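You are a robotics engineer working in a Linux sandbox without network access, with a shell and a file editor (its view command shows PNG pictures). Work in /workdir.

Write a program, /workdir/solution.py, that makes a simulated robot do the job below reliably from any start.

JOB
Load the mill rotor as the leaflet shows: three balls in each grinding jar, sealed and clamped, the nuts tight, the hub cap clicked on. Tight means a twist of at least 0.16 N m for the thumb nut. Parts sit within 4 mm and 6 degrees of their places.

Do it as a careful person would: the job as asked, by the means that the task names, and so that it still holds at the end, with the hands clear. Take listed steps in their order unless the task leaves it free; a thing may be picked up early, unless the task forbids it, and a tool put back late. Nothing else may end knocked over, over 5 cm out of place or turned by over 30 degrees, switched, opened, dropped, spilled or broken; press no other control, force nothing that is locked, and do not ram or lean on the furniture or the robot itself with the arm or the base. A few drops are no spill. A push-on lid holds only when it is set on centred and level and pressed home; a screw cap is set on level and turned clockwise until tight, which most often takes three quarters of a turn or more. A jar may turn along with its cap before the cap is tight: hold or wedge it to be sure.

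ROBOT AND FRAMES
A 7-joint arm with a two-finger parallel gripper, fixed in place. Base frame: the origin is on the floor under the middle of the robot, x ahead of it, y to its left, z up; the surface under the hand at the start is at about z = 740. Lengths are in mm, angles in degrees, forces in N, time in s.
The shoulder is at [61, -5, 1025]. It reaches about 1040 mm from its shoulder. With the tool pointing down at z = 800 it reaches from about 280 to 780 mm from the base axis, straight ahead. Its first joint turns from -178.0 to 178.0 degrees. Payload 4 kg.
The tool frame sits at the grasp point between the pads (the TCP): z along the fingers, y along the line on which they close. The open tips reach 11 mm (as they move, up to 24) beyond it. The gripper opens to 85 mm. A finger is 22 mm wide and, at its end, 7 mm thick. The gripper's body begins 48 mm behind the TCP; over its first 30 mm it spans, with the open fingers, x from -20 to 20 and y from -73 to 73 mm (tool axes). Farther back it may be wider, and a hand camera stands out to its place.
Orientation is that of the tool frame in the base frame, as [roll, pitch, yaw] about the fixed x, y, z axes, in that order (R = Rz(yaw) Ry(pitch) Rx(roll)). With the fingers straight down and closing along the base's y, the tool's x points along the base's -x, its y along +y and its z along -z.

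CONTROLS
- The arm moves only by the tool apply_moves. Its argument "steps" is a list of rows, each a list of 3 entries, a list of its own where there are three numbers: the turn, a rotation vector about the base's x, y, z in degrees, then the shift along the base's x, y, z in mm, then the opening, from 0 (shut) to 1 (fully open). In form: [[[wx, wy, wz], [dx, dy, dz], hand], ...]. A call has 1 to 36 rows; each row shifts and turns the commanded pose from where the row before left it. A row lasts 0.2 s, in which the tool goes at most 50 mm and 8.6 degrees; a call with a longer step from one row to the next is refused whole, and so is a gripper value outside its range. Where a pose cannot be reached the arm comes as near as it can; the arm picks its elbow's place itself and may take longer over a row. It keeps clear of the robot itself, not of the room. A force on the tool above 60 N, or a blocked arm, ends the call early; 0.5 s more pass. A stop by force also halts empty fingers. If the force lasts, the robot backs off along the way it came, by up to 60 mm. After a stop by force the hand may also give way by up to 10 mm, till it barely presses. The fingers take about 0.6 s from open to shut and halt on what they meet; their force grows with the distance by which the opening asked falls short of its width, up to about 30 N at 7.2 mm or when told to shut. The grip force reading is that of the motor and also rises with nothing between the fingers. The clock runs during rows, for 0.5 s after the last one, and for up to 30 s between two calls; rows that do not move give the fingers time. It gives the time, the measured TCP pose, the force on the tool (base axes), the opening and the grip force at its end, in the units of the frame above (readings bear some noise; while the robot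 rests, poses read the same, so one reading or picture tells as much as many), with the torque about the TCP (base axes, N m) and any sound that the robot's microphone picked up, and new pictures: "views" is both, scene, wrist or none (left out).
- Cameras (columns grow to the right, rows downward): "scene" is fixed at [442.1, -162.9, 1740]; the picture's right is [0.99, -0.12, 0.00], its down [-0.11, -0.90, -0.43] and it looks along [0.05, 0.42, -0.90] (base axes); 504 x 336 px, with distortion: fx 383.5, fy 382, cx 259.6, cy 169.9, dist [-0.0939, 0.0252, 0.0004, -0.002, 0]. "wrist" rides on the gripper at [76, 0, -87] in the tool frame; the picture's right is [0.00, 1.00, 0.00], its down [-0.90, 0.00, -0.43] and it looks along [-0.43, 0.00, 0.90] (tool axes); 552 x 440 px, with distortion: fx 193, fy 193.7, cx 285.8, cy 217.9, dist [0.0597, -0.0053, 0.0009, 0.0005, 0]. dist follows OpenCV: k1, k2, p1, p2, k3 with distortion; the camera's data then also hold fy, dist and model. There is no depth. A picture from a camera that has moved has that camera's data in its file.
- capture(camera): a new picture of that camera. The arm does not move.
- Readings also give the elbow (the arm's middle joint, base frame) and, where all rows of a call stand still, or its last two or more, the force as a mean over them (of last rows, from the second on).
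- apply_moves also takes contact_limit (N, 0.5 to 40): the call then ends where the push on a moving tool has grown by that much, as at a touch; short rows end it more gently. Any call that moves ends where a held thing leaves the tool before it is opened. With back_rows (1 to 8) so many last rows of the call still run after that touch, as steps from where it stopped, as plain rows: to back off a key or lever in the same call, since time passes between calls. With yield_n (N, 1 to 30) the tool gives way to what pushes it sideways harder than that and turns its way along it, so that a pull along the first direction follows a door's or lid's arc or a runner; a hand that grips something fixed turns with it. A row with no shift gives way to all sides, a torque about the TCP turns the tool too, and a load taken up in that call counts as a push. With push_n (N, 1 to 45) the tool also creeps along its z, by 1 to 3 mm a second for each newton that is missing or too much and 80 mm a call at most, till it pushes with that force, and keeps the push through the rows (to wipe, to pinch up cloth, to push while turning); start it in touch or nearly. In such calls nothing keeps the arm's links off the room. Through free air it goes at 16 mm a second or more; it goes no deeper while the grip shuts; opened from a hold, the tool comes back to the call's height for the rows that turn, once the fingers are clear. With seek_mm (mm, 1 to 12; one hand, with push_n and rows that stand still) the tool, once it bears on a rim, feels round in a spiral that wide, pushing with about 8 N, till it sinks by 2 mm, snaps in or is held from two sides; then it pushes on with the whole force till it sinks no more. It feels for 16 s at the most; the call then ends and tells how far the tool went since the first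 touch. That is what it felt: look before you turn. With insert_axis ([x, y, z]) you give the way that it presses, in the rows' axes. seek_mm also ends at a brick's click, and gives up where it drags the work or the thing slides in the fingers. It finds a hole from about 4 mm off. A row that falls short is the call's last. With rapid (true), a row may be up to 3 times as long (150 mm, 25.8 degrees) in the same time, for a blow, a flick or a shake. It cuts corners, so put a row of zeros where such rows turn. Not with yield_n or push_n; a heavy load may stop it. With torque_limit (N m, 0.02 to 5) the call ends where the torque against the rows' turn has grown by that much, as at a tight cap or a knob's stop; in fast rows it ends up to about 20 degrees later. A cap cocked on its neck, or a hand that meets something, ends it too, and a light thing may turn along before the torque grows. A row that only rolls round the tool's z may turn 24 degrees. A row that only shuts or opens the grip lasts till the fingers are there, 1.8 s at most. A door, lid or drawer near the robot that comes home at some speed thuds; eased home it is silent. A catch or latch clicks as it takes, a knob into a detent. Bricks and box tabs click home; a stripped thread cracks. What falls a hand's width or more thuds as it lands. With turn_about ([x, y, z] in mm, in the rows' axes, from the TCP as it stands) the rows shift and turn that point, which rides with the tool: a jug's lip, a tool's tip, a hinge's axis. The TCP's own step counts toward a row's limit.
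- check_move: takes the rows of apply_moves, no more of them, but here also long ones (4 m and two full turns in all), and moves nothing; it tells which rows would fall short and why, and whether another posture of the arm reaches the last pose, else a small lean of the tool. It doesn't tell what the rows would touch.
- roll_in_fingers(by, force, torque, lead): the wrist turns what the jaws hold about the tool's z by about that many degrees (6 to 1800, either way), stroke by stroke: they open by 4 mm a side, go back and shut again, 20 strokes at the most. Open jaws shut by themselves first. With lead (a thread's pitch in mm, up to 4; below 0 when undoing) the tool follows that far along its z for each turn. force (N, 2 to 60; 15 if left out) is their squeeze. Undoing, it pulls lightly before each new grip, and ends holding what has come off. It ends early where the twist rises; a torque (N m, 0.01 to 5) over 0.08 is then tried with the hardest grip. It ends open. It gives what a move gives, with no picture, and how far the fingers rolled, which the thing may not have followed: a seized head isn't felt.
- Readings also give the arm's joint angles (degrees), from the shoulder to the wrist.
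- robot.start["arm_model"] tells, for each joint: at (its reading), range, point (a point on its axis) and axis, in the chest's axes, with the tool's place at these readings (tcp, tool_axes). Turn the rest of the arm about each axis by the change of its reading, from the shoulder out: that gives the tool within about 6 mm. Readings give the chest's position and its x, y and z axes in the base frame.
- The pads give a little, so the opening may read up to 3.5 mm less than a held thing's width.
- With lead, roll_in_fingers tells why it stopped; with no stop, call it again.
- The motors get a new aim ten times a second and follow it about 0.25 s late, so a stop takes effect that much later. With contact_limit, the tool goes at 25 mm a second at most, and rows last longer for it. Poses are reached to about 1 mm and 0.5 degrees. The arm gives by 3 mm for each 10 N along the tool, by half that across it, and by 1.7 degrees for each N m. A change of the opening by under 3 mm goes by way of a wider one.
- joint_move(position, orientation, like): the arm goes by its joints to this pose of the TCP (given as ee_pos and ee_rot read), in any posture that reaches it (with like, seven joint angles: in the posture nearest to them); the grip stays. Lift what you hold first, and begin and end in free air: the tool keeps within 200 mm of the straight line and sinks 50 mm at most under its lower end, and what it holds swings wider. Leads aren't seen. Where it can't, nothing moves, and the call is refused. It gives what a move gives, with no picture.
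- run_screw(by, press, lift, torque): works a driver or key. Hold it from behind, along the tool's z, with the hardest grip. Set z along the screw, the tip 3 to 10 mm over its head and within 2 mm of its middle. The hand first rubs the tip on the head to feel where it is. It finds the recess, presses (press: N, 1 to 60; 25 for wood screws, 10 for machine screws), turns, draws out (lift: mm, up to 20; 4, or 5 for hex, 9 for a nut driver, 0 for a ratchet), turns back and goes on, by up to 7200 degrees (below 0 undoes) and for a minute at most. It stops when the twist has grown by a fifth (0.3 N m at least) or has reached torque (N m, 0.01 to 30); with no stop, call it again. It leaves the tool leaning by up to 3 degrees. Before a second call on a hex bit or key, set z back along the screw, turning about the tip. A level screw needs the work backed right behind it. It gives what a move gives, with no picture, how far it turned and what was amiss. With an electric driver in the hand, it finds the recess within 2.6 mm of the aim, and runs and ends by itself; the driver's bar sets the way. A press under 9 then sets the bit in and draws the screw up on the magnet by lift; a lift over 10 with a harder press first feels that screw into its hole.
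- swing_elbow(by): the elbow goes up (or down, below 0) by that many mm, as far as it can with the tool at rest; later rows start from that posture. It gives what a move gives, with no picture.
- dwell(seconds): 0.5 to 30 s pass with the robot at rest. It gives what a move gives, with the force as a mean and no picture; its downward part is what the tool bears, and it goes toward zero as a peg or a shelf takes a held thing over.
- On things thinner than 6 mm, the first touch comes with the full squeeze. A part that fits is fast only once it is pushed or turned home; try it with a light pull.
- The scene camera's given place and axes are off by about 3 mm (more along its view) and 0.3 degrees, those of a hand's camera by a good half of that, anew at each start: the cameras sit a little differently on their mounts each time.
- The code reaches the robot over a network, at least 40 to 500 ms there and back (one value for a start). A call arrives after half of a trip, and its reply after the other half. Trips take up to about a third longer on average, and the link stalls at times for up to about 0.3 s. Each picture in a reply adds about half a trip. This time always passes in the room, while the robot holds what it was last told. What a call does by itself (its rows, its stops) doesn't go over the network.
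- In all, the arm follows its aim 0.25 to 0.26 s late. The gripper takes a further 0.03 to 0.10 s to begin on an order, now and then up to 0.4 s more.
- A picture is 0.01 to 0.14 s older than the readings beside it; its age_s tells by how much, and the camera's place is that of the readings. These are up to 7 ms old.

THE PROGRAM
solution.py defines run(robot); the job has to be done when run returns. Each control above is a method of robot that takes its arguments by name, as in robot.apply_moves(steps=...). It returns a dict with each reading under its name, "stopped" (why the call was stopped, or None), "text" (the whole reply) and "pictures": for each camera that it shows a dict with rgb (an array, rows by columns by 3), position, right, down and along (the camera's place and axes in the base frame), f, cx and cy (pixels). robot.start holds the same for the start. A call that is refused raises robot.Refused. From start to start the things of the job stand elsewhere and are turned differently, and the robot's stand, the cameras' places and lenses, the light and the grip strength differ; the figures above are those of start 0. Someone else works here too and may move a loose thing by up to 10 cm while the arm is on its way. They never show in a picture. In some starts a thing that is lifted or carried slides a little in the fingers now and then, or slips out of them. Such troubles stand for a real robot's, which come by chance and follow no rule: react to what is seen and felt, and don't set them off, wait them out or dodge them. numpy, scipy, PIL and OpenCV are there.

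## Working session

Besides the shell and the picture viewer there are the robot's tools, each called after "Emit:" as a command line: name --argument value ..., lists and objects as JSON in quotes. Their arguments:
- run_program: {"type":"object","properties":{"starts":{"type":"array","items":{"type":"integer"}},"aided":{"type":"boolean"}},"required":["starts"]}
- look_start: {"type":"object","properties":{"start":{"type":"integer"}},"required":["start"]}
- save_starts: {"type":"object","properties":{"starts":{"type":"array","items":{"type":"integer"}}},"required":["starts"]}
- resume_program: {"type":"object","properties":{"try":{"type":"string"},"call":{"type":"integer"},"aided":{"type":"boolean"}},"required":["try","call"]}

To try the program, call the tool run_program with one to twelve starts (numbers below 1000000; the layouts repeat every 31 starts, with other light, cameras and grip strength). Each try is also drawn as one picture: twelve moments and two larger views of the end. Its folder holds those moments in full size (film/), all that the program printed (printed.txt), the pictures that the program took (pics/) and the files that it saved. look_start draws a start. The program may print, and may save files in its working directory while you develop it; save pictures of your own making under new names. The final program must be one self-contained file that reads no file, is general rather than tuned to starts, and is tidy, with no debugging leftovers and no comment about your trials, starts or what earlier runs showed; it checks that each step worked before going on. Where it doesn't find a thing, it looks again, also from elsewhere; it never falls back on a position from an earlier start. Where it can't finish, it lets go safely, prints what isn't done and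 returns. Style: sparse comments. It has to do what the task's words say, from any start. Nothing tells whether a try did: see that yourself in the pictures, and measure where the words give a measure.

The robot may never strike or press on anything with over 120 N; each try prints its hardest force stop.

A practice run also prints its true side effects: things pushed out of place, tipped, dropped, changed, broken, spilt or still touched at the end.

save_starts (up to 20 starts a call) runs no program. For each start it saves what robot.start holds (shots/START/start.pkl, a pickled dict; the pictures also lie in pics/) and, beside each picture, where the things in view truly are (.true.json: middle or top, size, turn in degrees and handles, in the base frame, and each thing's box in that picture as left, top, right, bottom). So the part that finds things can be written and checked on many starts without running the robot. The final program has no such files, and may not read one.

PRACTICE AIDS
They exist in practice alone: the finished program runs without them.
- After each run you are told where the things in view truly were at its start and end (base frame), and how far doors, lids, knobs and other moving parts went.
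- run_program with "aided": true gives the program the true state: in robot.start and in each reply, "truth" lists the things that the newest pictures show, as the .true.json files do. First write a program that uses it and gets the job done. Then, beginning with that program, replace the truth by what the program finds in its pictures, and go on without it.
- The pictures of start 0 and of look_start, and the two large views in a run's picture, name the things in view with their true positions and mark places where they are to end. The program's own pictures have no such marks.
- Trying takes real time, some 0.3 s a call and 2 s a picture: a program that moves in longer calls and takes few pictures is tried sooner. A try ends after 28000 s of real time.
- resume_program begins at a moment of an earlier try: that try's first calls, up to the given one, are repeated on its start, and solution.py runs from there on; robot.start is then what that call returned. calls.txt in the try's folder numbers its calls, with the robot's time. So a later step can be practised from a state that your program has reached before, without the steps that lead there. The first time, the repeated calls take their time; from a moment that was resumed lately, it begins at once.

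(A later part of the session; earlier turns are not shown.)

```bash
cd /workdir/dev; cat src/d_arm.py src/e_plan.py
```

```text
# ---------------------------------------------------------------- the arm

class Trouble(Exception):
    """A step did not work."""


class Lost(Trouble):
    """Something is not where it was thought to be."""


class Short(Lost):
    """The arm has not got as far as it was told."""


class Knock(Lost):
    """The hand has met something that was not known to be there."""


class Arm:
    def __init__(self, robot):
        self.robot, self.table, self.sounds, self.owed = robot, None, [], np.zeros((2, 3))
        self.read(robot.start)
        self.opening = self.gap
        self.aim = self.measured()
        picture = robot.start['pictures']['wrist']
        camera = np.array([picture['right'], picture['down'], picture['along']]).T
        self.mount = np.r_[(picture['position'] - self.tcp) @ self.axes,
                           Rotation.from_matrix(self.axes.T @ camera).as_rotvec(degrees=True)]

    def read(self, reply):
        self.reply, self.tcp, self.gap = reply, np.array(reply['ee_pos'], float), reply['finger_gap']
        self.sounds += re.findall(r'[a-z]+', str(reply.get('heard') or ''))
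        self.force, self.torque = np.array(reply['ft_force']), np.array(reply['ft_torque'])
        self.axes = Rotation.from_euler('xyz', reply['ee_rot'], degrees=True).as_matrix()

    def measured(self):
        return Pose.of(self.tcp, self.axes, azimuth(self.tcp) + self.reply['joint angles'][6])

    def row(self, shift=(0, 0, 0), turn=np.eye(3)):
        """Rows count in tenths, so what one of them rounds off goes into the next."""
        wish = np.array([Rotation.from_matrix(turn).as_rotvec(degrees=True), shift]) + self.owed
        self.owed = wish - wish.round(1)
        return [*wish.round(1).tolist(), float(np.clip(self.opening / FULL_GAP, 0, 1))]

    def send(self, rows, views='none', **limits):
        """Runs rows of any number; tells why they were stopped, if they were."""
        for i in range(0, len(rows), 36):
            try:
                self.read(self.robot.apply_moves(steps=rows[i:i + 36], views=views if i + 36 >= len(rows) else 'none',
                                                 **limits))
            except self.robot.Refused as refusal:
                self.aim = self.measured()
                raise Trouble(f'a move was refused: {refusal}')
            log_call(self, len(rows[i:i + 36]), limits)  #DBG
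            if self.reply['stopped']:
                break
            if 'out of reach' in self.reply['text']:
                self.aim = self.measured()
                raise Short('the arm does not reach its aim')
        return self.reply['stopped']

    def follow(self, poses, pace=45., swing=8.4, still=0, views='none', **limits):
        """Goes through poses; tells whether one of the limits ended the move."""
        path = [self.aim]
        for goal in poses:
            start = path[-1]
            count = math.ceil(max(np.linalg.norm(goal.tcp - start.tcp) / pace, start.turn_to(goal) / swing) - 1e-6)
            path += [start.towards(goal, (i + 1) / count) for i in range(count)]
        legs = list(zip(path, path[1:]))
        rows = [self.row(b.tcp - a.tcp, b.axes @ a.axes.T) for a, b in legs]
        rows += [self.row()] * (still if views == 'none' else 2)
        stopped = self.send(rows or [self.row()], views, **limits)
        self.aim = path[-1]
        if stopped and legs:
            self.aim = min((a.towards(b, share) for a, b in legs for share in np.linspace(0, 1, 21)),
                           key=lambda p: np.linalg.norm(p.tcp - self.tcp) + 30 * np.linalg.norm(p.axes - self.axes))
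        if stopped and (not limits or 'left the tool' in stopped):
            self.aim = self.measured()
            raise (Trouble if 'left the tool' in stopped else Knock)(stopped)
        return bool(stopped)

    def set_joints(self, joints):
        """Goes to a posture by the joints; tells whether it could."""
        place, axes = SHOULDER, np.eye(3)
        for spin, bend, length in zip(np.multiply(joints[:6:2], [1, -1, -1]), joints[1::2], LINKS):
            axes = axes @ rot(UP * spin) @ rot([0, bend, 0])
            place = place + length * axes[:, 2]
        angles = Rotation.from_matrix(axes @ rot(UP * (180 - joints[6]))).as_euler('xyz', degrees=True)
        try:
            self.read(self.robot.joint_move(position=place.tolist(), orientation=angles.tolist(), like=joints))
        except self.robot.Refused as refusal:  #DBG
            log('REFUSED', refusal)  #DBG
            return False  #DBG
        except self.robot.Refused:
            return False
        log_call(self, 0, 'joint')  #DBG
        self.aim = self.measured()
        return True

    def twisted(self):
        _, _, upper_arm, _, forearm, wrist, _ = self.reply['joint angles']
        return abs(upper_arm) > 55 or abs(forearm) > 80 or wrist < 0

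    def draw_in(self):
        """Lifts the hand and draws it in, with the arm in its plain posture: elbow up, wrist bent down."""
        side = azimuth(self.tcp)
        high = Pose(SHOULDER + 400 * way(side) + 65 * UP, self.aim.heading, 0)
        with suppress(Short):
            self.follow([self.aim.at_level(high.tcp[2]).within_reach(), high])
        if not self.set_joints([side, 12, 0, 85, 0, 83, 0]):
            self.set_joints([*self.reply['joint angles'][:5], 10, 0])
            for wrist in (10, 83):
                self.set_joints([side, 12, 0, 85, 0, wrist, 0])

    def home_in(self, steps, tolerance):
        """Sinks in steps, each of which works off the miss so far; joints that keep moving don't stick."""
        for step in steps:
            miss = (self.aim.tcp - self.tcp) * [1, 1, 0]
            turn = self.aim.heading - self.measured().heading
            turn *= abs(turn) > .7
            if np.linalg.norm(miss) < tolerance and not turn:
                return
            self.aim = self.aim.shifted(-UP * step)
            if (np.linalg.norm(miss) > 12 or abs(turn) > 6
                    or self.send([self.row(.9 * miss - UP * step, rot(UP * turn))])):
                self.aim = self.measured()
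                raise Trouble('the hand does not get to its aim')

    def lower(self, level, force, pace=1.5):
        """Goes straight down to a level; tells whether it met something."""
        return self.follow([self.aim.at_level(level)], pace, contact_limit=force)

    def rise(self, height, pace):
        """Goes up by so much, or as far as it can."""
        with suppress(Short):
            self.follow([self.aim.shifted(UP * height).within_reach()], pace)

    def set_opening(self, opening, still=1):
        self.opening = opening
        self.follow([], still=still)

    def view(self):
        """The hand camera's picture that came with the last move."""
        view = View(self.reply['pictures']['wrist'], self.tcp, self.axes, self.gap, self.mount)
        return view.balance(self.table)


# ---------------------------------------------------------------- planning

@lru_cache(256)
def hand_points(gap, shut=None):
    """Points on the hand's surface, in its own frame."""
    points = []
    for box in hand_boxes(gap, shut):
        spacing = 5 if box[5] > -40 else 10
        ticks = [np.linspace(a, b, math.ceil((b - a) / spacing) + 1) for a, b in zip(box[::2], box[1::2])]
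        block = np.stack(np.meshgrid(*ticks, indexing='ij'), -1)
        inside = np.zeros(block.shape[:3], bool)
        inside[1:-1, 1:-1, :-1] = True
        points.append(block[~inside])
    return np.vstack(points)


class Grasp(namedtuple('Grasp', 'width low spare tilt along skew')):
    """Fingers round an upright part: their lowest corner is low above its foot, along from its middle.
    A bar that is taken askew swings into line as they close."""

    def pose(self, foot, heading):
        axes, lean = Pose(foot, heading, self.tilt).axes, math.sin(math.radians(self.tilt))
        tip = foot + self.along * way(heading - self.skew) + UP * (self.low + (11 - 9 * abs(lean)) * abs(lean))
        return Pose(tip + 9 * lean * axes[:, 0] - tip_depth(self.width) * axes[:, 2], heading, self.tilt)

    def points(self):
        """All that needs room, in the hand's frame."""
        points = hand_points(self.width + self.spare, self.width)
        for skew in np.linspace(0, self.skew, 4)[:3 if self.skew else 0]:
            pose = self._replace(skew=skew).pose(0 * UP, skew)
            points = np.vstack([points, (Part(BAR, 6 * UP, 90).shell() - pose.tcp) @ pose.axes])
        return points


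class Obstacles:
    """A map of heights, widened by several margins, and poses that have given trouble."""
    MARGINS = {12: 0., 8: .4, 6: 1., 4: 2.5, 2: 6., 0: 15.}

    def __init__(self, grid, heights, shunned):
        self.grid, self.shunned = grid, shunned
        self.maps = {m: cv2.dilate(heights, grid.disc(m)) for m in self.MARGINS}

    def risk(self, pose, points):
        """A cost that grows as the hand comes near to things, and is infinite where it touches."""
        world = pose.tcp + points @ pose.axes.T
        heights = world[:, 2] - TABLE
        slack = (heights - heights.min()) / 3
        for margin, cost in self.MARGINS.items():
            if (heights - np.minimum(slack, margin) > self.grid.read(self.maps[margin], world)).all():
                return cost + 4 * sum(apart(p.tcp, pose.tcp) < 30 and abs(p.heading - pose.heading) < 25
                                      and abs(p.tilt - pose.tilt) < 12 for p in self.shunned)
        return math.inf

    def clear_level(self, pose, points):
        """The lowest level of the TCP at which the points pass over everything."""
        world = pose.tcp + points @ pose.axes.T
        return pose.tcp[2] + (TABLE + self.grid.read(self.maps[12], world) - world[:, 2]).max()

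    def above(self, pose, points, rise):
        """The nearest pose that is within reach, clear of everything and at least so much higher."""
        pose = pose.shifted(UP * rise)
        for _ in range(4):
            pose = pose.at_level(max(pose.tcp[2], self.clear_level(pose, points) + 10)).within_reach()
        return pose

    def route(self, start, goal, points):
        """Up, across and down again, no higher than need be."""
        count = math.ceil(max(apart(start.tcp, goal.tcp) / 10, start.turn_to(goal) / 5, 1))
        level, across = max(min(start.tcp[2], TABLE + 220), goal.tcp[2]), []
        for _ in range(3):
            across = [start.towards(goal, i / count).at_level(level).within_reach() for i in range(count + 1)]
            level = max(level, *(self.clear_level(p, points) + (20 if count > 8 else 10) for p in across))
        return [p.at_level(level) for p in across[:-1:8] + across[-1:]] + [goal]


Plan = namedtuple('Plan', 'cost part goal grasp pick put')


def grasps_of(kind, rough):
    """Ways to hold a kind of part, each with its cost, the cheapest first. Rough ones only serve to fetch it."""
    places, skews, found = {0: 0}, [0], []
    if kind is BAR:
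        places, skews = {along: abs(along) / 8 for along in range(-45, 31, 15)}, range(-30, 31, 10) if rough else [0]
    elif kind is BALL or rough and kind.radius < 15:
        places = {0: 0, -6: 4, 6: 4}
    for (rank, (width, low)), tilt, along, skew, (spare, cost) in product(
            enumerate(kind.grips), range(0, 65 if rough else 41, 8), places, skews, ((14, 0), (8, 2))):
        lean, slope, slant = math.sin(math.radians(tilt)), math.tan(math.radians(tilt)), math.radians(abs(skew))
        spare += round(width / math.cos(slant) - width + (22 + 10 * slope) * math.tan(slant))
        if low + (11 - 9 * lean) * lean < kind.height - 2.5 and (kind is BAR or not along or tilt < 20):
            found.append((cost + 2 * rank + tilt / 12 + (tilt / 25) ** 2 + places[along] + abs(skew) / 5,
                          Grasp(width, low, spare, tilt, along, skew)))
    return sorted(found)


def headings_for(part, skew=0, step=5):
    """Headings from which the fingers fit round a part."""
    middle = azimuth(part.foot)
    if part.kind is BAR:
        return [middle + wrap(part.yaw + side + skew - middle) for side in (90, -90)]
    return middle + step * np.arange(-(140 // step), 140 // step + 1)


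def best_pose(options, points, obstacles, heading):
    """The cheapest of several costs and poses, with the turn from a heading, the strain and the risk added."""
    best, options = (math.inf, None), [(cost + abs(pose.heading - heading) / 70, pose) for cost, pose in options]
    for cost, pose in sorted(options, key=lambda option: option[0]):
        if cost < best[0] and pose.reachable(4) and pose.shifted(40 * UP).reachable():
            cost += max(pose.strain, pose.at_level(TABLE + 180).within_reach().strain) + obstacles.risk(pose, points)
            best = min(best, (cost, pose), key=lambda b: b[0])
    return best


def turning_range(grasp, foot):
    """The headings between which a grasp can turn a nut."""
    middle = azimuth(foot)
    span = 0
    while span < MOST_ROLL - 6 and all(grasp.pose(foot, middle + side * (span + 6)).reachable(6) for side in (-1, 1)):
        span += 6
    return middle - span, middle + span


def plan_move(part, around, goal, beside, heading, rough=False):
    """The cheapest plan to bring a part to a goal; without any, the cost is infinite."""
    best = Plan(math.inf, part, goal, None, None, None)
    for cost, grasp in grasps_of(part.kind, rough):
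        if cost >= best.cost:
            break
        picks = [(0, grasp.pose(part.foot, h)) for h in headings_for(part, grasp.skew)]
        pick_cost, pick = best_pose(picks, grasp.points(), around, heading)
        if cost + pick_cost < best.cost:
            square = grasp._replace(skew=0)
            puts = [(0, square.pose(goal.foot, h)) for h in headings_for(goal)]
            if part.kind is NUT and not rough:
                last, first = turning_range(grasp, goal.foot)
                puts = [(600 / (first - last), grasp.pose(goal.foot, first))] if first - last > 60 else []
            put_cost, put = best_pose(puts, square.points(), beside, pick.heading)
            best = min(best, Plan(cost + pick_cost + put_cost, part, goal, grasp, pick, put), key=lambda p: p.cost)
    return best


def laid_down(shell, width, put):
    """The pose that has the held shell over the spot at nought, as low as the hand allows, and the drop left."""
    shell = shell @ put.axes.T
    drop = max(shell[:, 2].min() - (hand_points(width) @ put.axes[2]).min() + 2.5, 0)
    return put.shifted(-np.r_[shell.mean(0)[:2], shell[:, 2].min() - drop - .1]), drop


def swings_of(kind, lean):
    """Ways to take a part that leans towards the hand's heading across its axis, and to swing it about the
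    fingers' line until it is upright or on its side, or only to fetch it: cost, grasp, the pose over a spot
    at nought and the lean there."""
    part, (radius, bottom, top) = Part.resting(kind, 0 * UP, 0, lean), kind.sections[0]
    line = part.foot + np.arange(bottom + .5, top)[:, None] * part.axes[:, 2]
    tilts, tip = range(-35, 61, 5), tip_depth(2 * radius)
    for tilt, new_tilt in product(tilts, tilts):
        left, options = wrap(lean + tilt - new_tilt), []
        if abs(left) > 32 and abs(abs(left) - 90) > 3 and tilt != new_tilt:
            continue
        cost = abs(left) / 4 if abs(left) <= 32 else 40 if tilt == new_tilt else 20
        cost += (tilt / 40) ** 2 + (new_tilt / 40) ** 2
        for depth, along in product(range(4, 21, 4), range(-12, 13, 4)):
            grasp = Grasp(2 * radius, max(line[:, 2].mean() - depth, 2), 0, tilt, along, 0)
            pose = grasp.pose(0 * UP, 0)
            x, _, z = ((line - pose.tcp) @ pose.axes).T
            held = ((abs(x) < 10) & (tip - 28 < z) & (z < tip - 2.5)).sum()
            if held > 3:
                put, drop = laid_down((part.shell() - pose.tcp) @ pose.axes, 2 * radius, Pose(0 * UP, 0, new_tilt))
                options.append((cost + 30 / held + drop / 2 + depth / 20, grasp, put, left))
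        yield from sorted(options, key=lambda option: option[0])[:2]


def rightings_of_round(part):
    """Ways to right a part: cost, grasp, the poses to take it in, and the pose, yaw and lean over a spot at nought."""
    def picks(grasp, headings):
        return [grasp.pose(ground, middle + wrap(heading - middle)) for heading in headings]

    kind, ground, middle = part.kind, part.ground, azimuth(part.foot)
    sides = [(part.lean, [part.yaw]), (-part.lean, [part.yaw + 180])] if part.lean < 180 else [(180, range(0, 360, 10))]
    for lean, headings in sides:
        for cost, grasp, put, left in swings_of(kind, lean):
            yield cost, grasp, picks(grasp, headings), put, 0, left
    for tilt, side in product(range(0, 41, 10), (90, -90)) if abs(part.lean - 90) < 15 else ():
        grasp = Grasp(kind.height, max(kind.radius - 14, 2), 0, tilt, 0, 0)
        yield 30 + tilt / 10, grasp, picks(grasp, [part.yaw + side]), grasp.pose(0 * UP, 0), -side, 90


def rightings_of_bar(part):
    """The same for a bar. Held by its faces, it is banked until it falls over, or else only fetched."""
    for lean, side, tilt, along in product((0, 90, -90), (90, -90), range(-32, 57, 8), range(-45, 46, 15)):
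        level = Part.resting(BAR, 0 * UP, 0, lean)
        grasp = Grasp(BAR.height, 12, 0, tilt, along, 0) if lean else Grasp(2 * BAR.radius, 2, 0, tilt, along, 0)
        pose, turn = grasp.pose(0 * UP, side), part.axes @ level.axes.T
        pick = Pose.of(part.middle + turn @ (pose.tcp - level.middle), turn @ pose.axes, azimuth(part.foot))
        shell = (level.shell() - pose.tcp) @ pose.axes
        if abs(pick.bank) < 55 and -35 < pick.tilt < 62 and shell[:, 2].min() > -44:
            for extra, bank, left in ((0, 45, 0), (0, -45, 0), (12, 0, 90)) if lean else ((0, 0, 0),):
                put, drop = laid_down(shell, grasp.width, Pose(0 * UP, 0, tilt, bank))
                cost = extra + abs(along) / 8 + (abs(tilt) + abs(pick.tilt) + abs(pick.bank)) / 20 + drop / 2
                yield cost, grasp, [pick], put, 90, left


def plan_righting(part, around, spots, heading):
    """The cheapest plan to set a tumbled part on one of the spots, upright or at least easier to turn."""
    ways = sorted((rightings_of_bar if part.kind is BAR else rightings_of_round)(part), key=lambda way: way[0])
    best = Plan(math.inf, part, None, None, None, None)
    for (cost, grasp, picks, put, turn, left), (spare, extra) in product(ways, ((14, 0), (7, 2))):
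        if cost >= best.cost:
            break
        grasp = grasp._replace(spare=spare)
        pick_cost, pick = best_pose([(cost + extra, pose) for pose in picks], grasp.points(), around, heading)
        for spot in spots if pick_cost < best.cost else ():
            puts = [(0, Pose(spot.foot + rot(UP * h) @ put.tcp, h, *put[2:])) for h in headings_for(spot, step=15)]
            if abs(left) > 60:  # on its side, a part is easiest to turn if its axis lies across the arm's way
                puts = [(6 * abs(way(pose.heading + turn) @ way(azimuth(spot.foot))), pose) for _, pose in puts]
            put_cost, pose = best_pose(puts, grasp.points(), around, pick.heading)
            if pick_cost + put_cost < best.cost:
                goal = Part.resting(part.kind, spot.foot, pose.heading + turn, left)
                best = Plan(pick_cost + put_cost, part, goal, grasp, pick, pose)
    return best
```

```bash
cd /workdir/dev; sed -n 1,330p src/f_job.py
```

```text
# ---------------------------------------------------------------- the job

SURVEY_SPOTS = ((-220, 10), (-220, -200), (0, -220), (230, -220), (240, 20), (0, -10))
LEAD, NUT_HOME, FREE_TURN, TIGHT = 1.28 / 360, 108., 1850, .25
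MOST_STEPS, MOST_SETBACKS = 200, 12

# The held part's foot and edges in the hand's frame, and the tilt at which it was taken.
Hold = namedtuple('Hold', 'offset shell tilt')


def upright_in_hand(tilt):
    return Pose(UP, 0, tilt).axes.T @ rot(UP * 90)


class Job:
    def __init__(self, robot):
        self.robot, self.arm = robot, Arm(robot)
        self.todo, self.done, self.doubts = list(SEATS), [], []
        self.rotor = self.bench = self.first_bench = self.plan = self.held = None
        self.stud, self.turned, self.dropped, self.trim = None, 0., set(), 0
        self.bosses, self.bumps, self.shunned, self.doubted, self.setbacks = [], [], [], [], Counter()

    # ------------------------------------------------------------ looking around

    def look_from(self, tcp, turn=0., tilt=0.):
        try:
            self.arm.follow([Pose(tcp, azimuth(tcp) + turn, tilt).within_reach()], views='wrist')
        except Short:
            self.arm.follow([], views='wrist')
        dump(self, 'survey', self.arm.view())  #DBG
        return self.arm.view()

    def find_rotor(self):
        """Spots the rotor from afar, with the arm moved aside if it hides it."""
        self.arm.draw_in()
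        for side in (None, 40, -40, 0):
            views = [] if side is None else [self.look_from(SHOULDER + 380 * way(side) + 60 * UP, tilt=24)]
            centre = spot_rotor([View(self.robot.capture(camera='scene')['pictures']['scene']).balance()])
            if centre is None and views:
                centre = spot_rotor(views)
            if centre is not None:
                return centre
        raise Lost('the rotor is not to be seen')

    def calibrate(self, views, centre):
        """Fits the rotor's place and the camera's mount together to all the views."""
        def outline_of(outline):
            def at(x, view):
                view.set_mount(x[3:])
                return placed(outline, at_height(x, 0), rot(UP * x[2]))
            return at

        mount = self.arm.mount
        play = [.3] * 3 + [.03] * 3 if self.done else [4] * 3 + [.3] * 3
        centre = centre + best_shift(views, placed(ROTOR_RIM, centre), level_shifts(32, 1.6))
        x, _ = fit_edges(views, outline_of(ROTOR_RIM), [*centre[:2], 0, *mount], [5, 5, .01, *play], (6, 4, 3, 2))
        x[2] = rotor_yaw(views, at_height(x, 0))
        if self.rotor:
            turned = wrap(x[2] - self.rotor.yaw, 180)
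            x[2] = self.rotor.yaw + turned * (abs(turned) > 8 or apart(x, self.rotor.centre) > 3)
        x, share = fit_edges(views, outline_of(ROTOR_OUTLINE), [*x[:6], *mount[3:]], [5, 5, 3, *play],
                             (1.5, 1.5, 1.3, 1, 1))
        log('calibrate', x, round(share, 2))  #DBG
        if share < .25:
            raise Lost('the rotor cannot be measured')
        for view in views:
            view.set_mount(x[3:])
        return Rotor(at_height(x, 0), x[2]), x[3:]

    def survey_spots(self):
        """Where to look from, to the right of the rotor and ahead of it; after setbacks, from elsewhere too."""
        setbacks = sum(self.setbacks.values())
        others = np.array(SURVEY_SPOTS[-2::-1]) * (1.45, .6, 1.25, .75, 1.6)[(setbacks - 2) % 5]
        return SURVEY_SPOTS if setbacks < 2 else [*SURVEY_SPOTS[:-1], *others, SURVEY_SPOTS[-1]]

    def survey(self):
        """Measures the rotor and finds the loose parts."""
        arm = self.arm
        centre = self.find_rotor()
        near = centre - way(azimuth(centre)) * max(30, apart(centre, SHOULDER) - 640)
        arm.opening = FULL_GAP
        arm.follow([Pose(at_height(near, 310), azimuth(near), 0).within_reach()])
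        views = [self.look_from(at_height(near, 220), tilt=8)]
        centre = spot_rotor([views[0].balance()])
        if centre is None:
            raise Lost('the rotor is not where it seemed to be')
        views += [self.look_from(at_height(near, 175), turn) for turn in (80, -80)]
        arm.table = table_colour(views, centre)
        views = [view.balance(arm.table) for view in views]
        centre = self.calibrate(views, centre)[0].centre
        leaflet = find_leaflet(views, centre)
        if leaflet is None:
            raise Lost('the leaflet is not to be seen')
        arm.follow([arm.aim.at_level(TABLE + 200).within_reach()])
        for right, ahead in self.survey_spots():
            spot = centre + right * way(leaflet[0] - 90) + ahead * way(leaflet[0])
            tilt = np.clip((apart(spot, SHOULDER) - 300) / 12, 0, 24)
            views.append(self.look_from(at_height(spot - (76 - 1.8 * tilt) * way(azimuth(spot)), 200), tilt=tilt))
        self.rotor, mount = self.calibrate(views, centre)
        if not self.done:
            arm.mount = mount
        wanted = {kind.name: sum(seat.kind is kind for seat in self.todo) for kind in KINDS}
        fitted = [self.rotor.part_in(seat) for seat in self.done]
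        self.bench = Bench(views, self.rotor, leaflet, wanted, self.doubted, self.dropped, fitted, self.first_bench)
        self.first_bench = self.first_bench or self.bench
        self.bosses = [p.foot for p in self.first_bench.as_found if p.kind is RING and p.foot[2] > TABLE + TRAY_TOP]
        for part in (p for p in self.bench.parts if p.kind is not BALL and p.kind.name in self.dropped):
            part.suspect |= not any(part.is_still(old) for old in self.first_bench.as_found)
        log('leaflet', leaflet, *[f'\n  {k} ' + ' '.join(f'{p.score:.2f}{p.foot.round()}{round(p.lean) or ""}' for p in v[:wanted[k] + 1]) for k, v in self.bench.dbg.items()])  #DBG
        dump(self, 'bench', None)  #DBG

    def rotor_columns(self, without=None):
        """The rotor and what is on it, as shape, radius and height."""
        parts = [self.rotor.part_in(seat) for seat in self.done if seat.kind is not BALL]
        return ([(p, p.kind.radius, p.top - TABLE) for p in parts if not without or apart(p.foot, without.foot) > 5]
                + [(Part(NUT, self.rotor.point(at, 0)), radius, top) for at, radius, top in ROTOR_COLUMNS])

    def obstacles(self, without=None):
        """All that stands on the table, less the parts that are centred on a given one."""
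        grid = self.bench.grid
        heights = cv2.erode(self.bench.heights, grid.disc(self.trim if without else 0))
        columns = [(p, p.kind.radius, p.top - TABLE) for p in self.bench.parts]
        columns += [(Part(RING, foot), 20, HOLDER_TOP + 10) for foot in self.bosses]
        columns = [c for c in columns if not without or apart(c[0].foot, without.foot) > 5]
        columns += [(Part(NUT, point), 2, point[2] - TABLE) for point in self.bumps] + self.rotor_columns(without)
        for shape, radius, top in columns:
            window = grid.window(shape.foot, 110)
            heights[window] = np.maximum(heights[window], top * (shape.distance(grid.xy[window]) < radius + .5))
        return Obstacles(grid, heights, self.shunned)

    def body(self):
        """Points on the hand and in what it holds."""
        points = [hand_points(max(self.arm.gap, self.arm.opening))]
        if self.held:
            shell = self.held.shell
            points += [shell, (shell + shell.mean(0)) / 2]
        return np.vstack(points)

    def travel(self, pose, rise, views='none'):
        """Goes over everything to a pose at least so high above the given one; after a setback, down by feel."""
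        arm = self.arm
        if self.held is None and arm.twisted():
            arm.draw_in()
        obstacles, body = self.obstacles(), self.body()
        route, pace = obstacles.route(arm.aim, obstacles.above(pose, body, rise), body), 40 if self.held else 48
        if not self.setbacks or route[-1].tcp[2] > min(route[-2].tcp[2] - 5, TABLE + 165):
            arm.follow(route, pace, views=views)
            return
        arm.follow(route[:-1], pace)
        if arm.follow(route[-1:], 5, views=views, contact_limit=10):
            raise Knock('something is in the way')

    # ------------------------------------------------------------ taking a part

    def choose(self, seat):
        """A plan for the part that is best to take, and whether it has to be put down on the way."""
        goal, heading = self.rotor.part_in(seat), self.arm.aim.heading
        beside, options = self.obstacles(goal), []
        for part in (p for p in self.bench.parts if p.kind is seat.kind and not p.suspect):
            around, doubt = self.obstacles(part), 40 * max(.45 - part.score, 0)
            doubt -= 20 * (apart(part.foot, self.rotor.centre) < ROTOR_RADIUS and part.score > .45)
            plan = plan_move(part, around, goal, beside, heading)
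            options.append((plan.cost + doubt, plan, False))
            for spot in self.free_spots(part, around) if plan.cost > 12 else ():
                fetch = plan_move(part, around, spot, around, heading, rough=True)
                options.append((fetch.cost + plan_move(spot, around, goal, beside, heading).cost + doubt, fetch, True))
        if not options:
            raise Lost(f'no loose {seat.kind.name} is to be seen')
        cost, plan, staged = min(options, key=lambda option: option[0])
        return self.feasible(plan, cost), staged

    def feasible(self, plan, cost):
        """Where there is no way, the next plan may brush the map's rims, and is carried out by feel."""
        if cost == math.inf:
            self.trim = min(self.trim + 4, 12)
            raise Lost(f'there is no way to take the {plan.part.kind.name}')
        return plan

    def free_spots(self, part, obstacles):
        """Places on the bare table, well within reach, where a part can be put down."""
        grid = self.bench.grid
        room = ndimage.distance_transform_edt(self.bench.table & (obstacles.maps[0] == 0)) * grid.cell
        score = np.minimum(room, 75) - .1 * abs(np.linalg.norm(grid.xy - SHOULDER[:2], axis=-1) - 520)
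        spots = [at_height(grid.xy[i], 0) for i in grid.peaks(score.astype(np.float32), 0, 30, 4)]
        spots = [Part(part.kind, spot, azimuth(spot) + turn) for spot in spots
                 for turn in (range(90, 270, 30) if part.kind is BAR else (0,))]
        fits = [(grid.read(room, spot.shell()).min(), i) for i, spot in enumerate(spots)]
        return [spots[i] for gap, i in sorted(fits, reverse=True)[:3] if gap > 6]

    def sight(self, plan):
        """Measures an upright part again from above; gives the pose to take it in."""
        part, view, grid = plan.part, self.arm.view(), Grid(plan.part.foot, 90, 1.5)
        dump(self, 'hover', view, part=part)  #DBG
        near = np.linalg.norm(grid.xy - part.foot[:2], axis=-1) < 12
        rests = {part.foot[2] - TABLE, *(self.bench.rests_at(part.foot) if part.kind is not BALL else ())}
        found = [p for rest in rests for p in find_parts([view], grid, part.kind, rest, near, 9.6)]
        found.sort(key=lambda p: -p.score - .1 * (abs(p.foot[2] - part.foot[2]) < 2))
        log('hover', part.kind.name, part.foot, [(p.foot - part.foot, round(float(p.score), 2)) for p in found[:1]], *[round(float(p.score), 2) for p in found[1:]])  #DBG
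        if not found or found[0].score < .3:
            self.doubted.append(part)
            raise Lost(f'the {part.kind.name} is not where it was seen')
        turned = wrap(found[0].yaw - part.yaw, 180) * (part.kind is BAR)
        part.foot, part.yaw = found[0].foot, part.yaw + turned
        return plan.grasp.pose(part.foot, plan.pick.heading + turned)

    def pick(self, plan):
        arm, part, grasp, self.plan = self.arm, plan.part, plan.grasp, plan
        depth = part.top - (plan.pick.tcp + grasp.points() @ plan.pick.axes.T)[:, 2].min()
        arm.opening = grasp.width + grasp.spare
        self.travel(plan.pick, depth + 35, 'none' if part.tumbled else 'wrist')
        pose = plan.pick if part.tumbled else self.sight(plan)
        back = rot(pose.bank * way(pose.heading)) @ UP * (4 + (min(depth, 16) if pose.bank else depth))
        over = pose.shifted(back + UP * 8)
        way_down = [over.at_level(arm.aim.tcp[2]).within_reach(), over]
        if arm.follow(way_down, 5, contact_limit=6) if self.setbacks else arm.follow(way_down):
            raise Knock(f'the hand does not get down to the {part.kind.name}')
        arm.home_in((4, 4), 1.2)
        if arm.follow([pose], 5, contact_limit=6) and arm.tcp[2] > pose.tcp[2] + 2:
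            raise Knock(f'the fingers do not get round the {part.kind.name}')
        arm.set_opening(0)
        log('grip', arm.gap, grasp.width)  #DBG
        if not -4.5 < arm.gap - grasp.width < 2.5:
            self.doubted.append(part)
            raise Lost(f'the fingers did not close on the {part.kind.name}')
        part.foot = part.foot + grasp.along * (way(pose.heading - grasp.skew) - way(pose.heading))
        part.yaw += grasp.skew
        part.foot -= arm.axes[:, 1] * ((part.middle - arm.tcp) @ arm.axes[:, 1])
        self.held = Hold((part.foot - arm.tcp) @ arm.axes, (part.shell() - arm.tcp) @ arm.axes, arm.measured().tilt)
        self.bench.parts.remove(part)
        arm.follow([arm.aim.shifted(UP * 14)], 7)
        self.check_gap()

    def check_gap(self):
        if self.arm.gap < self.plan.grasp.width - 4.5:
            raise Lost(f'the {self.plan.part.kind.name} has slipped')

    def check_hold(self, view):
        """Makes sure that the part sits in the fingers as it was taken."""
        kind, (offset, _, tilt) = self.plan.part.kind, self.held
        self.check_gap()
        if kind is not BALL:
            def outline_of(x, _):
                foot = view.tcp + view.tool @ (offset + [*x[:2], 0])
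                return placed(kind.outline, foot, view.tool @ upright_in_hand(x[2]))

            slides = np.outer(np.arange(-12, 12.1, .5), view.tool[:, 0])
            shift = best_shift([view], outline_of([0, 0, tilt], None), slides)
            x, share = fit_edges([view], outline_of, [shift @ view.tool[:, 0], 0, tilt], [2, .3, 3], (2, 1.5, 1, 1))
            log('held', kind.name, offset, round(tilt, 1), x - [0, 0, tilt], round(share, 2), *truth_in_hand(self, kind))  #DBG
            complaint = f'the {kind.name} has shifted in the fingers'
            leeway = self.setbacks[complaint]
            if max(abs(x[0]), abs(x[2] - tilt) / 2) > 2 + leeway or share < .25 - .1 * leeway:
                raise Trouble(complaint)
        view.hide(view.tcp + self.held.shell @ view.tool.T)

    def pose_for(self, foot, heading):
        """The pose at which the held part stands upright on a point."""
        pose = Pose(foot, heading, self.held.tilt)
        return pose.shifted(-pose.axes @ self.held.offset)

    def let_go(self):
        self.arm.set_opening(self.plan.grasp.width + self.plan.grasp.spare)
        self.held = None

    def put_down(self, spot, pose):
        """Sets the held part on the table and keeps track of it."""
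        arm, tumbled = self.arm, self.plan.part.tumbled
        pose = pose if tumbled else self.pose_for(spot.foot, pose.heading)
        self.travel(pose, 25)
        self.check_gap()
        arm.follow([pose.shifted(UP * 20)], 20)
        arm.lower(pose.tcp[2] - (1.5 if tumbled else 6), 4, 2)
        self.let_go()
        spot.score = self.plan.part.score
        self.bench.parts.append(spot)
        if abs(pose.bank) > 5:
            arm.follow([arm.aim.shifted(-24 * arm.aim.axes[:, 2])], 6)
        arm.rise(spot.top - spot.ground[2] + 15, 20)

    # ------------------------------------------------------------ a part that has fallen over

    def close_looks(self, part):
        """Three poses that have a part in the middle of the picture: round it, or side by side if it is far off."""
        def pose_at(turn, tilt, aside):
            pose = Pose(part.ground, middle + turn, tilt)
            return pose.shifted(-pose.axes @ [15, aside, max(2 * part.kind.radius, part.kind.height) + 32])

        middle = azimuth(part.ground)
        poses = [pose_at(turn * math.copysign(100, self.arm.aim.heading - middle), 0, 0) for turn in (1, 0, -1)]
        for tilt in range(15, 46, 10):
            if not all(pose.reachable(-20) for pose in poses):
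                poses = [pose_at(0, tilt, aside) for aside in (-55, 0, 55)]
        return poses

    def inspect(self, part):
        """Looks closely at how a part lies."""
        arm, views = self.arm, []
        arm.opening = FULL_GAP
        for pose in self.close_looks(part):
            self.travel(pose, 0, 'wrist')
            views.append(arm.view())
            for shape, radius, top in self.rotor_columns():
                if top > part.top - TABLE and shape.kind is not BAR:
                    ends = [circle(radius, z, *shape.foot[:2])[:, :3] for z in (part.top, TABLE + top)]
                    views[-1].hide(np.vstack(ends))
            dump(self, 'close', views[-1], part=part)  #DBG
        found = self.bench.find_fallen(views, part.kind, part.ground, 14)
        if found.score < max(.34 - .02 * sum(self.setbacks.values()), .24):
            self.doubted.append(part)
            raise Lost(f'the fallen {part.kind.name} is not where it was seen')
        self.bench.parts[self.bench.parts.index(part)] = found
        return found

    def stand_up(self, part):
        for _ in range(5):
            part = self.inspect(part)
            if not part.tumbled:
                return
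            around = self.obstacles(part)
            plan = plan_righting(part, around, self.free_spots(part, around), self.arm.aim.heading)
            self.feasible(plan, plan.cost)
            log('RIGHT', part.kind.name, part.middle, round(part.lean), round(part.yaw), round(plan.cost, 1), np.array(plan.grasp), round(plan.pick.heading), '->', plan.put.tcp, round(plan.put.heading), plan.put.tilt, plan.goal.lean)  #DBG
            self.pick(plan)
            self.put_down(plan.goal, plan.put)
            part = plan.goal
        raise Lost(f'the fallen {part.kind.name} does not stand up')

    def see_to_fallen(self, kind):
```

```bash
cd /workdir/dev; sed -n 331,640p src/f_job.py; cat src/z_debug.py; cat build.py
```

```text
        """Stands a fallen part up if no other is left, and at every other setback if it is plain to see."""
        def rank(part):
            urgent = part.suspect and part.score > .4 and sum(self.setbacks.values()) % 2
            return sum(part.distance(pose.tcp) < 30 for pose in self.shunned), not urgent, part.suspect

        part = min((part for part in self.bench.parts if part.kind is kind), key=rank, default=None)
        if part and part.suspect:
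            self.stand_up(part)

    # ------------------------------------------------------------ fitting a part

    def aim_at(self, seat, heading):
        """Looks at the seat and at the held part; gives the pose in which the part is home."""
        pose = self.pose_for(self.rotor.part_in(seat).foot, heading)
        back = 0 if seat.kind is BAR else 22 + 1.2 * seat.kind.radius
        self.travel(pose.shifted(-back * way(heading)), seat.lead + 28, 'wrist')
        view, old = self.arm.view(), self.rotor
        dump(self, 'over', view, seat=seat)  #DBG
        self.check_hold(view)
        x, share = fit_edges([view], lambda x, _: placed(ROTOR_OUTLINE, at_height(x, 0), rot(UP * x[2])),
                             [*old.centre[:2], old.yaw], [2, 2, 1], (4, 2, 1.5, 1, 1))
        log('rotor', x - [*old.centre[:2], old.yaw], round(share, 2))  #DBG
        if share < .22:
            raise Lost('the rotor is not where it was seen')
        if apart(x, old.centre) > 1 or abs(x[2] - old.yaw) > .8:
            self.rotor = Rotor(at_height(x, 0), x[2])
        foot = self.rotor.part_in(seat).foot
        if seat.guide is not None:
            x, share = fit_edges([view], lambda x, _: placed(seat.guide, at_height(x, 0)),
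                                 foot[:2], [1, 1], (2, 1.5, 1, 1))
            log('guide', x - foot[:2], round(share, 2))  #DBG
            if share > .5:
                foot[:2] = x
        if seat.kind is BAR:
            heading += wrap(self.rotor.yaw + 90 - heading, 180)
        return self.pose_for(foot, heading)

    def approach(self, seat, home):
        """Brings the held part just over its guide."""
        arm, start = self.arm, home.shifted(UP * (seat.lead + 13))
        arm.follow(self.obstacles().route(arm.aim, start.shifted(UP * 10), self.body()) + [start], 30)
        arm.home_in((3, 3, 3), 2 if seat.kind is BALL else .45)
        self.check_gap()

    def insert(self, seat, heading):
        arm = self.arm
        for _ in range(2):
            home = self.aim_at(seat, heading)
            self.approach(seat, home)
            if seat.kind is BALL:
                arm.follow([home], 6)
                return self.check_gap()
            arm.sounds.clear()
            arm.lower(home.tcp[2] - 4 - seat.push / 1.5, seat.push)
            log('insert', seat.kind.name, arm.tcp - home.tcp, arm.force, arm.sounds)  #DBG
            deep = home.tcp[2] + (5 if seat.kind in (JAR, BAR) else 3)
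            if arm.tcp[2] > deep:
                arm.follow([], still=2, push_n=max(seat.push, 8), seek_mm=2.5, insert_axis=[0, 0, -1])
                arm.aim = arm.measured()
                log('seek', arm.tcp - home.tcp, arm.reply['stopped'])  #DBG
            if arm.tcp[2] < deep:
                if seat.kind is CAP and 'snap' not in arm.sounds:
                    arm.lower(home.tcp[2] - 22, 25)
                if seat.kind is not CAP or 'snap' in arm.sounds:
                    return self.check_gap()
            arm.follow([arm.aim.at_level(home.tcp[2] + seat.lead + 10)], 6)
        raise Trouble(f'the {seat.kind.name} does not go into its place')

    def sits(self, seat):
        """Draws the hand back and looks whether the part sits in its place."""
        arm, part = self.arm, self.rotor.part_in(seat)
        if seat.kind is NUT:
            part.foot[2] = TABLE + NUT_HOME
        clear = arm.aim.shifted(UP * (seat.kind.height + 25 - self.plan.grasp.low)).within_reach()
        arm.follow([clear], 20, views='none' if seat.kind is BALL else 'wrist')
        if seat.kind is BALL:
            return True
        view, foot = arm.view(), part.foot.copy()
        dump(self, 'done', view, seat=seat)  #DBG
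        share = fit_upright(part, [view], 2.4, (1.5, 1.5, 1))
        log('verify', seat.kind.name, part.foot - foot, round(part.yaw - self.rotor.yaw, 1), round(share, 2))  #DBG
        least = .48 - .07 * self.setbacks[f'the {seat.kind.name} sits badly']
        if seat.kind is RING:
            least = 1 if ring_is_cocked(view, foot) else least - .18
        return share > least and np.linalg.norm(part.foot - foot) < 4.5

    def take_back(self, pose, hold):
        """Takes hold again of a part that sits badly and lifts it off."""
        arm = self.arm
        arm.follow([pose.at_level(arm.aim.tcp[2]).within_reach()])
        arm.lower(pose.tcp[2], 6, 4)
        arm.set_opening(0)
        self.held = hold
        self.check_gap()

    def count_balls(self, seat):
        arm, jar = self.arm, Part(JAR, self.rotor.point(seat.spot, 24))
        arm.opening, count = 50, 0
        for turn in (0, 50, -50):
            pose = Pose(at_height(jar.foot, 150), azimuth(jar.foot) + turn, 16)
            self.travel(pose.shifted(-(pose.axes @ arm.mount[:3]) * [1, 1, 0]), 0, 'wrist')
            dump(self, 'balls', arm.view(), seat=seat)  #DBG
            count = max(count, balls_in(arm.view(), jar))
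            if count == 3:
                break
        return count

    # ------------------------------------------------------------ the nuts

    def turn_nut(self, pose_at, heading, swing=None, **options):
        """Turns the hand about the nut's axis to a heading."""
        start = self.arm.aim
        swing = swing or (23.7 if self.plan.grasp.tilt == 0 else 8.4)
        count = max(math.ceil(abs(heading - start.heading) / swing - 1e-6), 1)
        poses = [pose_at(h) for h in np.linspace(start.heading, heading, count + 1)[1:]]
        return self.arm.follow(poses, swing=swing + .01, **options)

    def holds_fast(self):
        """Tugs at the nut; tells whether it stays down."""
        arm, start, level = self.arm, self.arm.aim, self.arm.tcp[2]
        for rise in range(6, 16, 3):
            arm.follow([start.shifted(UP * rise)], 3, still=3)
            log('tug', arm.force, round(arm.tcp[2] - level, 1), rise)  #DBG
            if arm.force[2] < -3:
                break
            if arm.tcp[2] > level + 4.5:
                return False
        arm.follow([start.shifted(UP * 1.2)], 4)
        return True

    def start_nut(self, seat):
        """Sets the nut on its stud and turns it until it holds against a pull."""
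        arm = self.arm
        last, first = turning_range(self.plan.grasp, self.rotor.part_in(seat).foot)
        last = max(last, first - 190)
        for shift in [0 * UP] * 2 + [1.1 * way(angle) for angle in range(0, 360, 90)]:
            home = self.aim_at(seat, first).shifted(shift)
            self.approach(seat, home)
            touched = arm.lower(home.tcp[2] - 6, seat.push, 1.2)
            log('nut touch', touched, arm.tcp - home.tcp)  #DBG
            if touched and arm.tcp[2] > home.tcp[2] + 5:
                raise Trouble('something is on the stud already')
            if touched:
                foot = arm.aim.tcp + arm.aim.axes @ self.held.offset
                self.stud, self.turned = foot, first - last
                self.turn_nut(lambda h: self.pose_for(foot - UP * (1.2 + LEAD * (first - h)), h), last, 8.4)
                if self.holds_fast():
                    self.held = None
                    return
                self.stud = None
            arm.follow([arm.aim.at_level(max(arm.aim.tcp[2], home.tcp[2] + 12))], 6)
        raise Trouble('the thumb nut does not take its thread')

    def tighten(self, seat):
        """Runs the nut down stroke by stroke, and pulls it up until the twist is there."""
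        arm, grasp = self.arm, self.plan.grasp
        last, first = turning_range(grasp, self.rotor.part_in(seat).foot)

        def pose_at(heading, lead=LEAD):
            return grasp.pose(at_height(self.stud, NUT_HOME + 1 - lead * (first - heading)), heading)

        if np.linalg.norm(arm.tcp - pose_at(arm.aim.heading).tcp) > 14:
            self.stud = self.rotor.part_in(seat).foot
            arm.opening = grasp.width + 14
            self.travel(pose_at(first), 35)
            arm.follow([pose_at(first).at_level(arm.aim.tcp[2]).within_reach()])
        else:
            arm.set_opening(grasp.width + 8)
        arm.lower(pose_at(arm.aim.heading, 0).tcp[2], 6, 4)
        arm.follow([pose_at(arm.aim.heading, 0)])
        snug = False
        while self.turned < 2.2 * FREE_TURN:
            free = FREE_TURN - self.turned
            arm.set_opening(grasp.width + 8)
            self.turn_nut(lambda h: pose_at(h, 0), first, still=1)
            arm.set_opening(grasp.width - 4.5 if free > 0 else 0)
            if arm.gap < max(arm.opening + 1, 20):
                self.stud = None
                raise Lost('the thumb nut is not on its stud')
            if free > 0:
                self.turn_nut(pose_at, max(last, first - free - 10))
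            elif not snug:
                snug = self.turn_nut(pose_at, last, 8.4, torque_limit=.13)
            log('stroke', round(self.turned + first - arm.aim.heading), snug, arm.tcp - arm.aim.tcp, arm.force, arm.torque)  #DBG
            while snug and arm.aim.heading > last + 6:
                self.turn_nut(pose_at, arm.aim.heading - 6, still=3)
                twist = (arm.torque + np.cross(arm.tcp - self.stud, arm.force) / 1000)[2]
                log('twist', round(twist, 2), round(self.turned + first - arm.aim.heading))  #DBG
                if twist > TIGHT:
                    self.stud = None
                    return
            self.turned += first - arm.aim.heading
        raise Trouble('the thumb nut does not get tight')

    # ------------------------------------------------------------ the whole

    def fit(self, seat):
        if self.stud is None:
            self.see_to_fallen(seat.kind)
            plan, staged = self.choose(seat)
            log('PLAN', seat.kind.name, seat.spot, round(plan.cost, 1), staged, tuple(plan.grasp), round(plan.pick.heading), round(plan.put.heading))  #DBG
            self.pick(plan)
            if staged:
                return self.put_down(plan.goal, plan.put)
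            if seat.kind is NUT:
                self.start_nut(seat)
            else:
                self.insert(seat, plan.put.heading)
        if seat.kind is NUT:
            self.tighten(seat)
        pose, hold = self.arm.aim, self.held
        self.let_go()
        if not self.sits(seat):
            if seat.kind is not NUT:
                self.take_back(pose, hold)
                raise Trouble(f'the {seat.kind.name} sits badly')
            self.doubts.append('a thumb nut is tight but may not be all the way down')
        self.done.append(self.todo.pop(0))
        self.setbacks, self.bumps, self.shunned, self.trim = Counter(), [], [], 0
        if seat.kind is BALL and self.todo[0][:2] != seat[:2] and self.count_balls(seat) < 3:
            self.make_up_balls()

    def make_up_balls(self):
        """A jar seems short of a ball: it gets another if one too many lies about."""
        self.todo.insert(0, self.done.pop())
        self.survey()
        loose = sum(part.kind is BALL and part.score > .35 for part in self.bench.parts)
        if loose < sum(seat.kind is BALL for seat in self.todo):
            self.done.append(self.todo.pop(0))
            self.doubts.append('a jar may hold fewer than three balls')

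    def back_off(self):
        """Puts back what the hand holds and lifts the hand clear; tells whether it put something back."""
        arm = self.arm
        arm.follow([], still=4)
        if self.held:
            self.dropped.add(self.plan.part.kind.name)
        if self.held and arm.gap >= 4 and self.stud is not None and not self.holds_fast():
            self.stud = None
        if self.held is None or arm.gap < 4 or self.stud is not None:
            self.held = None
            arm.set_opening(min(max(arm.opening, arm.gap + 8), FULL_GAP))
            arm.rise(50, 15)
            return False
        arm.rise(25, 8)
        if arm.twisted():
            arm.draw_in()
        spot, pose = self.plan.part, self.plan.pick
        if spot.kind is RING or sum(self.setbacks.values()) > 3:
            spot = (self.free_spots(spot, self.obstacles()) + [spot])[0]
            pose = pose if spot.kind is BAR else pose._replace(heading=azimuth(spot.foot))
        self.put_down(spot, pose)
        return True

    def leave(self):
        """Lowers what is still in the hand until it rests, lets go, and lifts the hand clear."""
        arm = self.arm
        with suppress(Trouble):
            if self.held:
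                arm.lower(arm.tcp[2] + TABLE - (arm.tcp + self.held.shell @ arm.axes.T)[:, 2].min(), 4, 5)
        with suppress(Trouble):
            arm.set_opening(max(arm.opening, arm.gap + 8), still=3)
        with suppress(Trouble):
            arm.rise(max(30, TABLE + 230 - arm.tcp[2]), 45)

    def note(self, trouble):
        """Counts a setback, and marks what the next attempt is to keep away from."""
        arm = self.arm
        print('Trying again:', trouble)
        log('TROUBLE', trouble, '' if isinstance(trouble, Trouble) else traceback.format_exc())  #DBG
        self.setbacks[str(trouble)] += 1
        if self.plan and (isinstance(trouble, Short) or self.setbacks[str(trouble)] > 1):
            self.shunned += [self.plan.pick, self.plan.put]
        if isinstance(trouble, Knock):
            self.bumps += [arm.tcp + arm.axes @ [0, side * (arm.gap / 2 + 4), tip_depth(arm.gap)] for side in (-1, 1)]

    def work(self):
        known, stuck = False, False
        for _ in range(MOST_STEPS):
            if not self.todo or sum(self.setbacks.values()) >= MOST_SETBACKS + 2 * stuck:
                break
            try:
                if stuck:
                    known &= self.back_off()
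                    stuck = False
                elif not known:
                    self.survey()
                    known = True
                else:
                    self.fit(self.todo[0])
            except (Trouble, ArithmeticError, LookupError, ValueError, cv2.error) as trouble:
                self.note(trouble)
                known, stuck = known and type(trouble) is Trouble, True
        self.leave()


def run(robot):
    job = Job(robot)
    job.work()
    for doubt in job.doubts:
        print('Not certain:', doubt)
    print('Not done: ' + ', '.join(seat.kind.name for seat in job.todo) if job.todo else 'The rotor is loaded.')


import pickle, json, time, traceback
np.set_printoptions(precision=2, suppress=True, linewidth=200)
_N = [0, 0]
def log(*a):
    with open('log.txt', 'a') as f: print(*a, file=f)
def log_call(arm, n, limits):
    _N[1] += 1; r = arm.reply
    with open('calls.log', 'a') as f:
        print(_N[1], r['time_s'], n, limits or '', arm.tcp, r['ee_rot'], 'F', r['ft_force'], r['ft_torque'], 'g', r['finger_gap'], r['gripper_force'], 'j', [round(a) for a in r['joint angles']], r.get('heard', ''), (r['stopped'] or '')[:90], file=f)
    if any(w in r['text'] for w in ('short','reach')): log('  TEXT', _N[1], [l for l in r['text'].splitlines() if 'short' in l or 'reach' in l])
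    if r.get('heard'): log('  heard', r['heard'], 'call', _N[1], r['time_s'])
def dump(job, tag, view, **kw):
    _N[0] += 1
    d = {k: (dict(kind=v.kind.name, foot=v.foot, yaw=v.yaw) if isinstance(v, Part) else (v.kind.name, v.spot, v.height)) for k, v in kw.items()}
    a = job.arm
    if view: d.update(pic=view.picture, p=view.tcp, R=view.tool, gap=a.gap, truth=a.reply.get('truth'))
    else: d.update(heights=job.bench.heights.astype(np.float16), table=job.bench.table, parts=[(p.kind.name, p.foot, p.yaw, p.score) for p in job.bench.parts])
    d.update(mount=a.mount, tablelog=a.table, rotor=job.rotor and tuple(job.rotor), held=job.held and (job.held.offset, job.held.tilt), grasp=job.plan and tuple(job.plan.grasp), t=a.reply['time_s'], call=_N[1])
    pickle.dump(d, open(f'{_N[0]:03d}_{tag}.pkl', 'wb'))
    if tag != 'survey': log(f'[{_N[0]} {tag} t={a.reply["time_s"]:.0f} call {_N[1]}]')
_NAMES = {'jar': 'grinding jar', 'lid': 'grinding jar lid', 'ball': 'grinding ball'}
def truth_in_hand(job, kind):
    a = job.arm; T = [t for t in a.reply.get('truth') or [] if t['name'] == _NAMES.get(kind.name, kind.name)]
    if not T: return ''
    t = min(T, key=lambda t: apart(t['centre'], a.tcp))
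    return 'TRUE', t['centre'] - (a.tcp + a.axes @ (job.held[0] + upright_in_hand(job.held.tilt) @ UP * kind.height / 2)), t['foot_top_z']
import glob,sys
final='final' in sys.argv
out=''
for f in sorted(glob.glob('/workdir/dev/src/*.py')):
    if final and f.endswith('z_debug.py'): continue
    out+=''.join(l for l in open(f) if not(final and '#DBG' in l))
compile(out,'solution.py','exec')
open('/workdir/solution.py','w').write(out); print(len(out.splitlines()),'lines')
```

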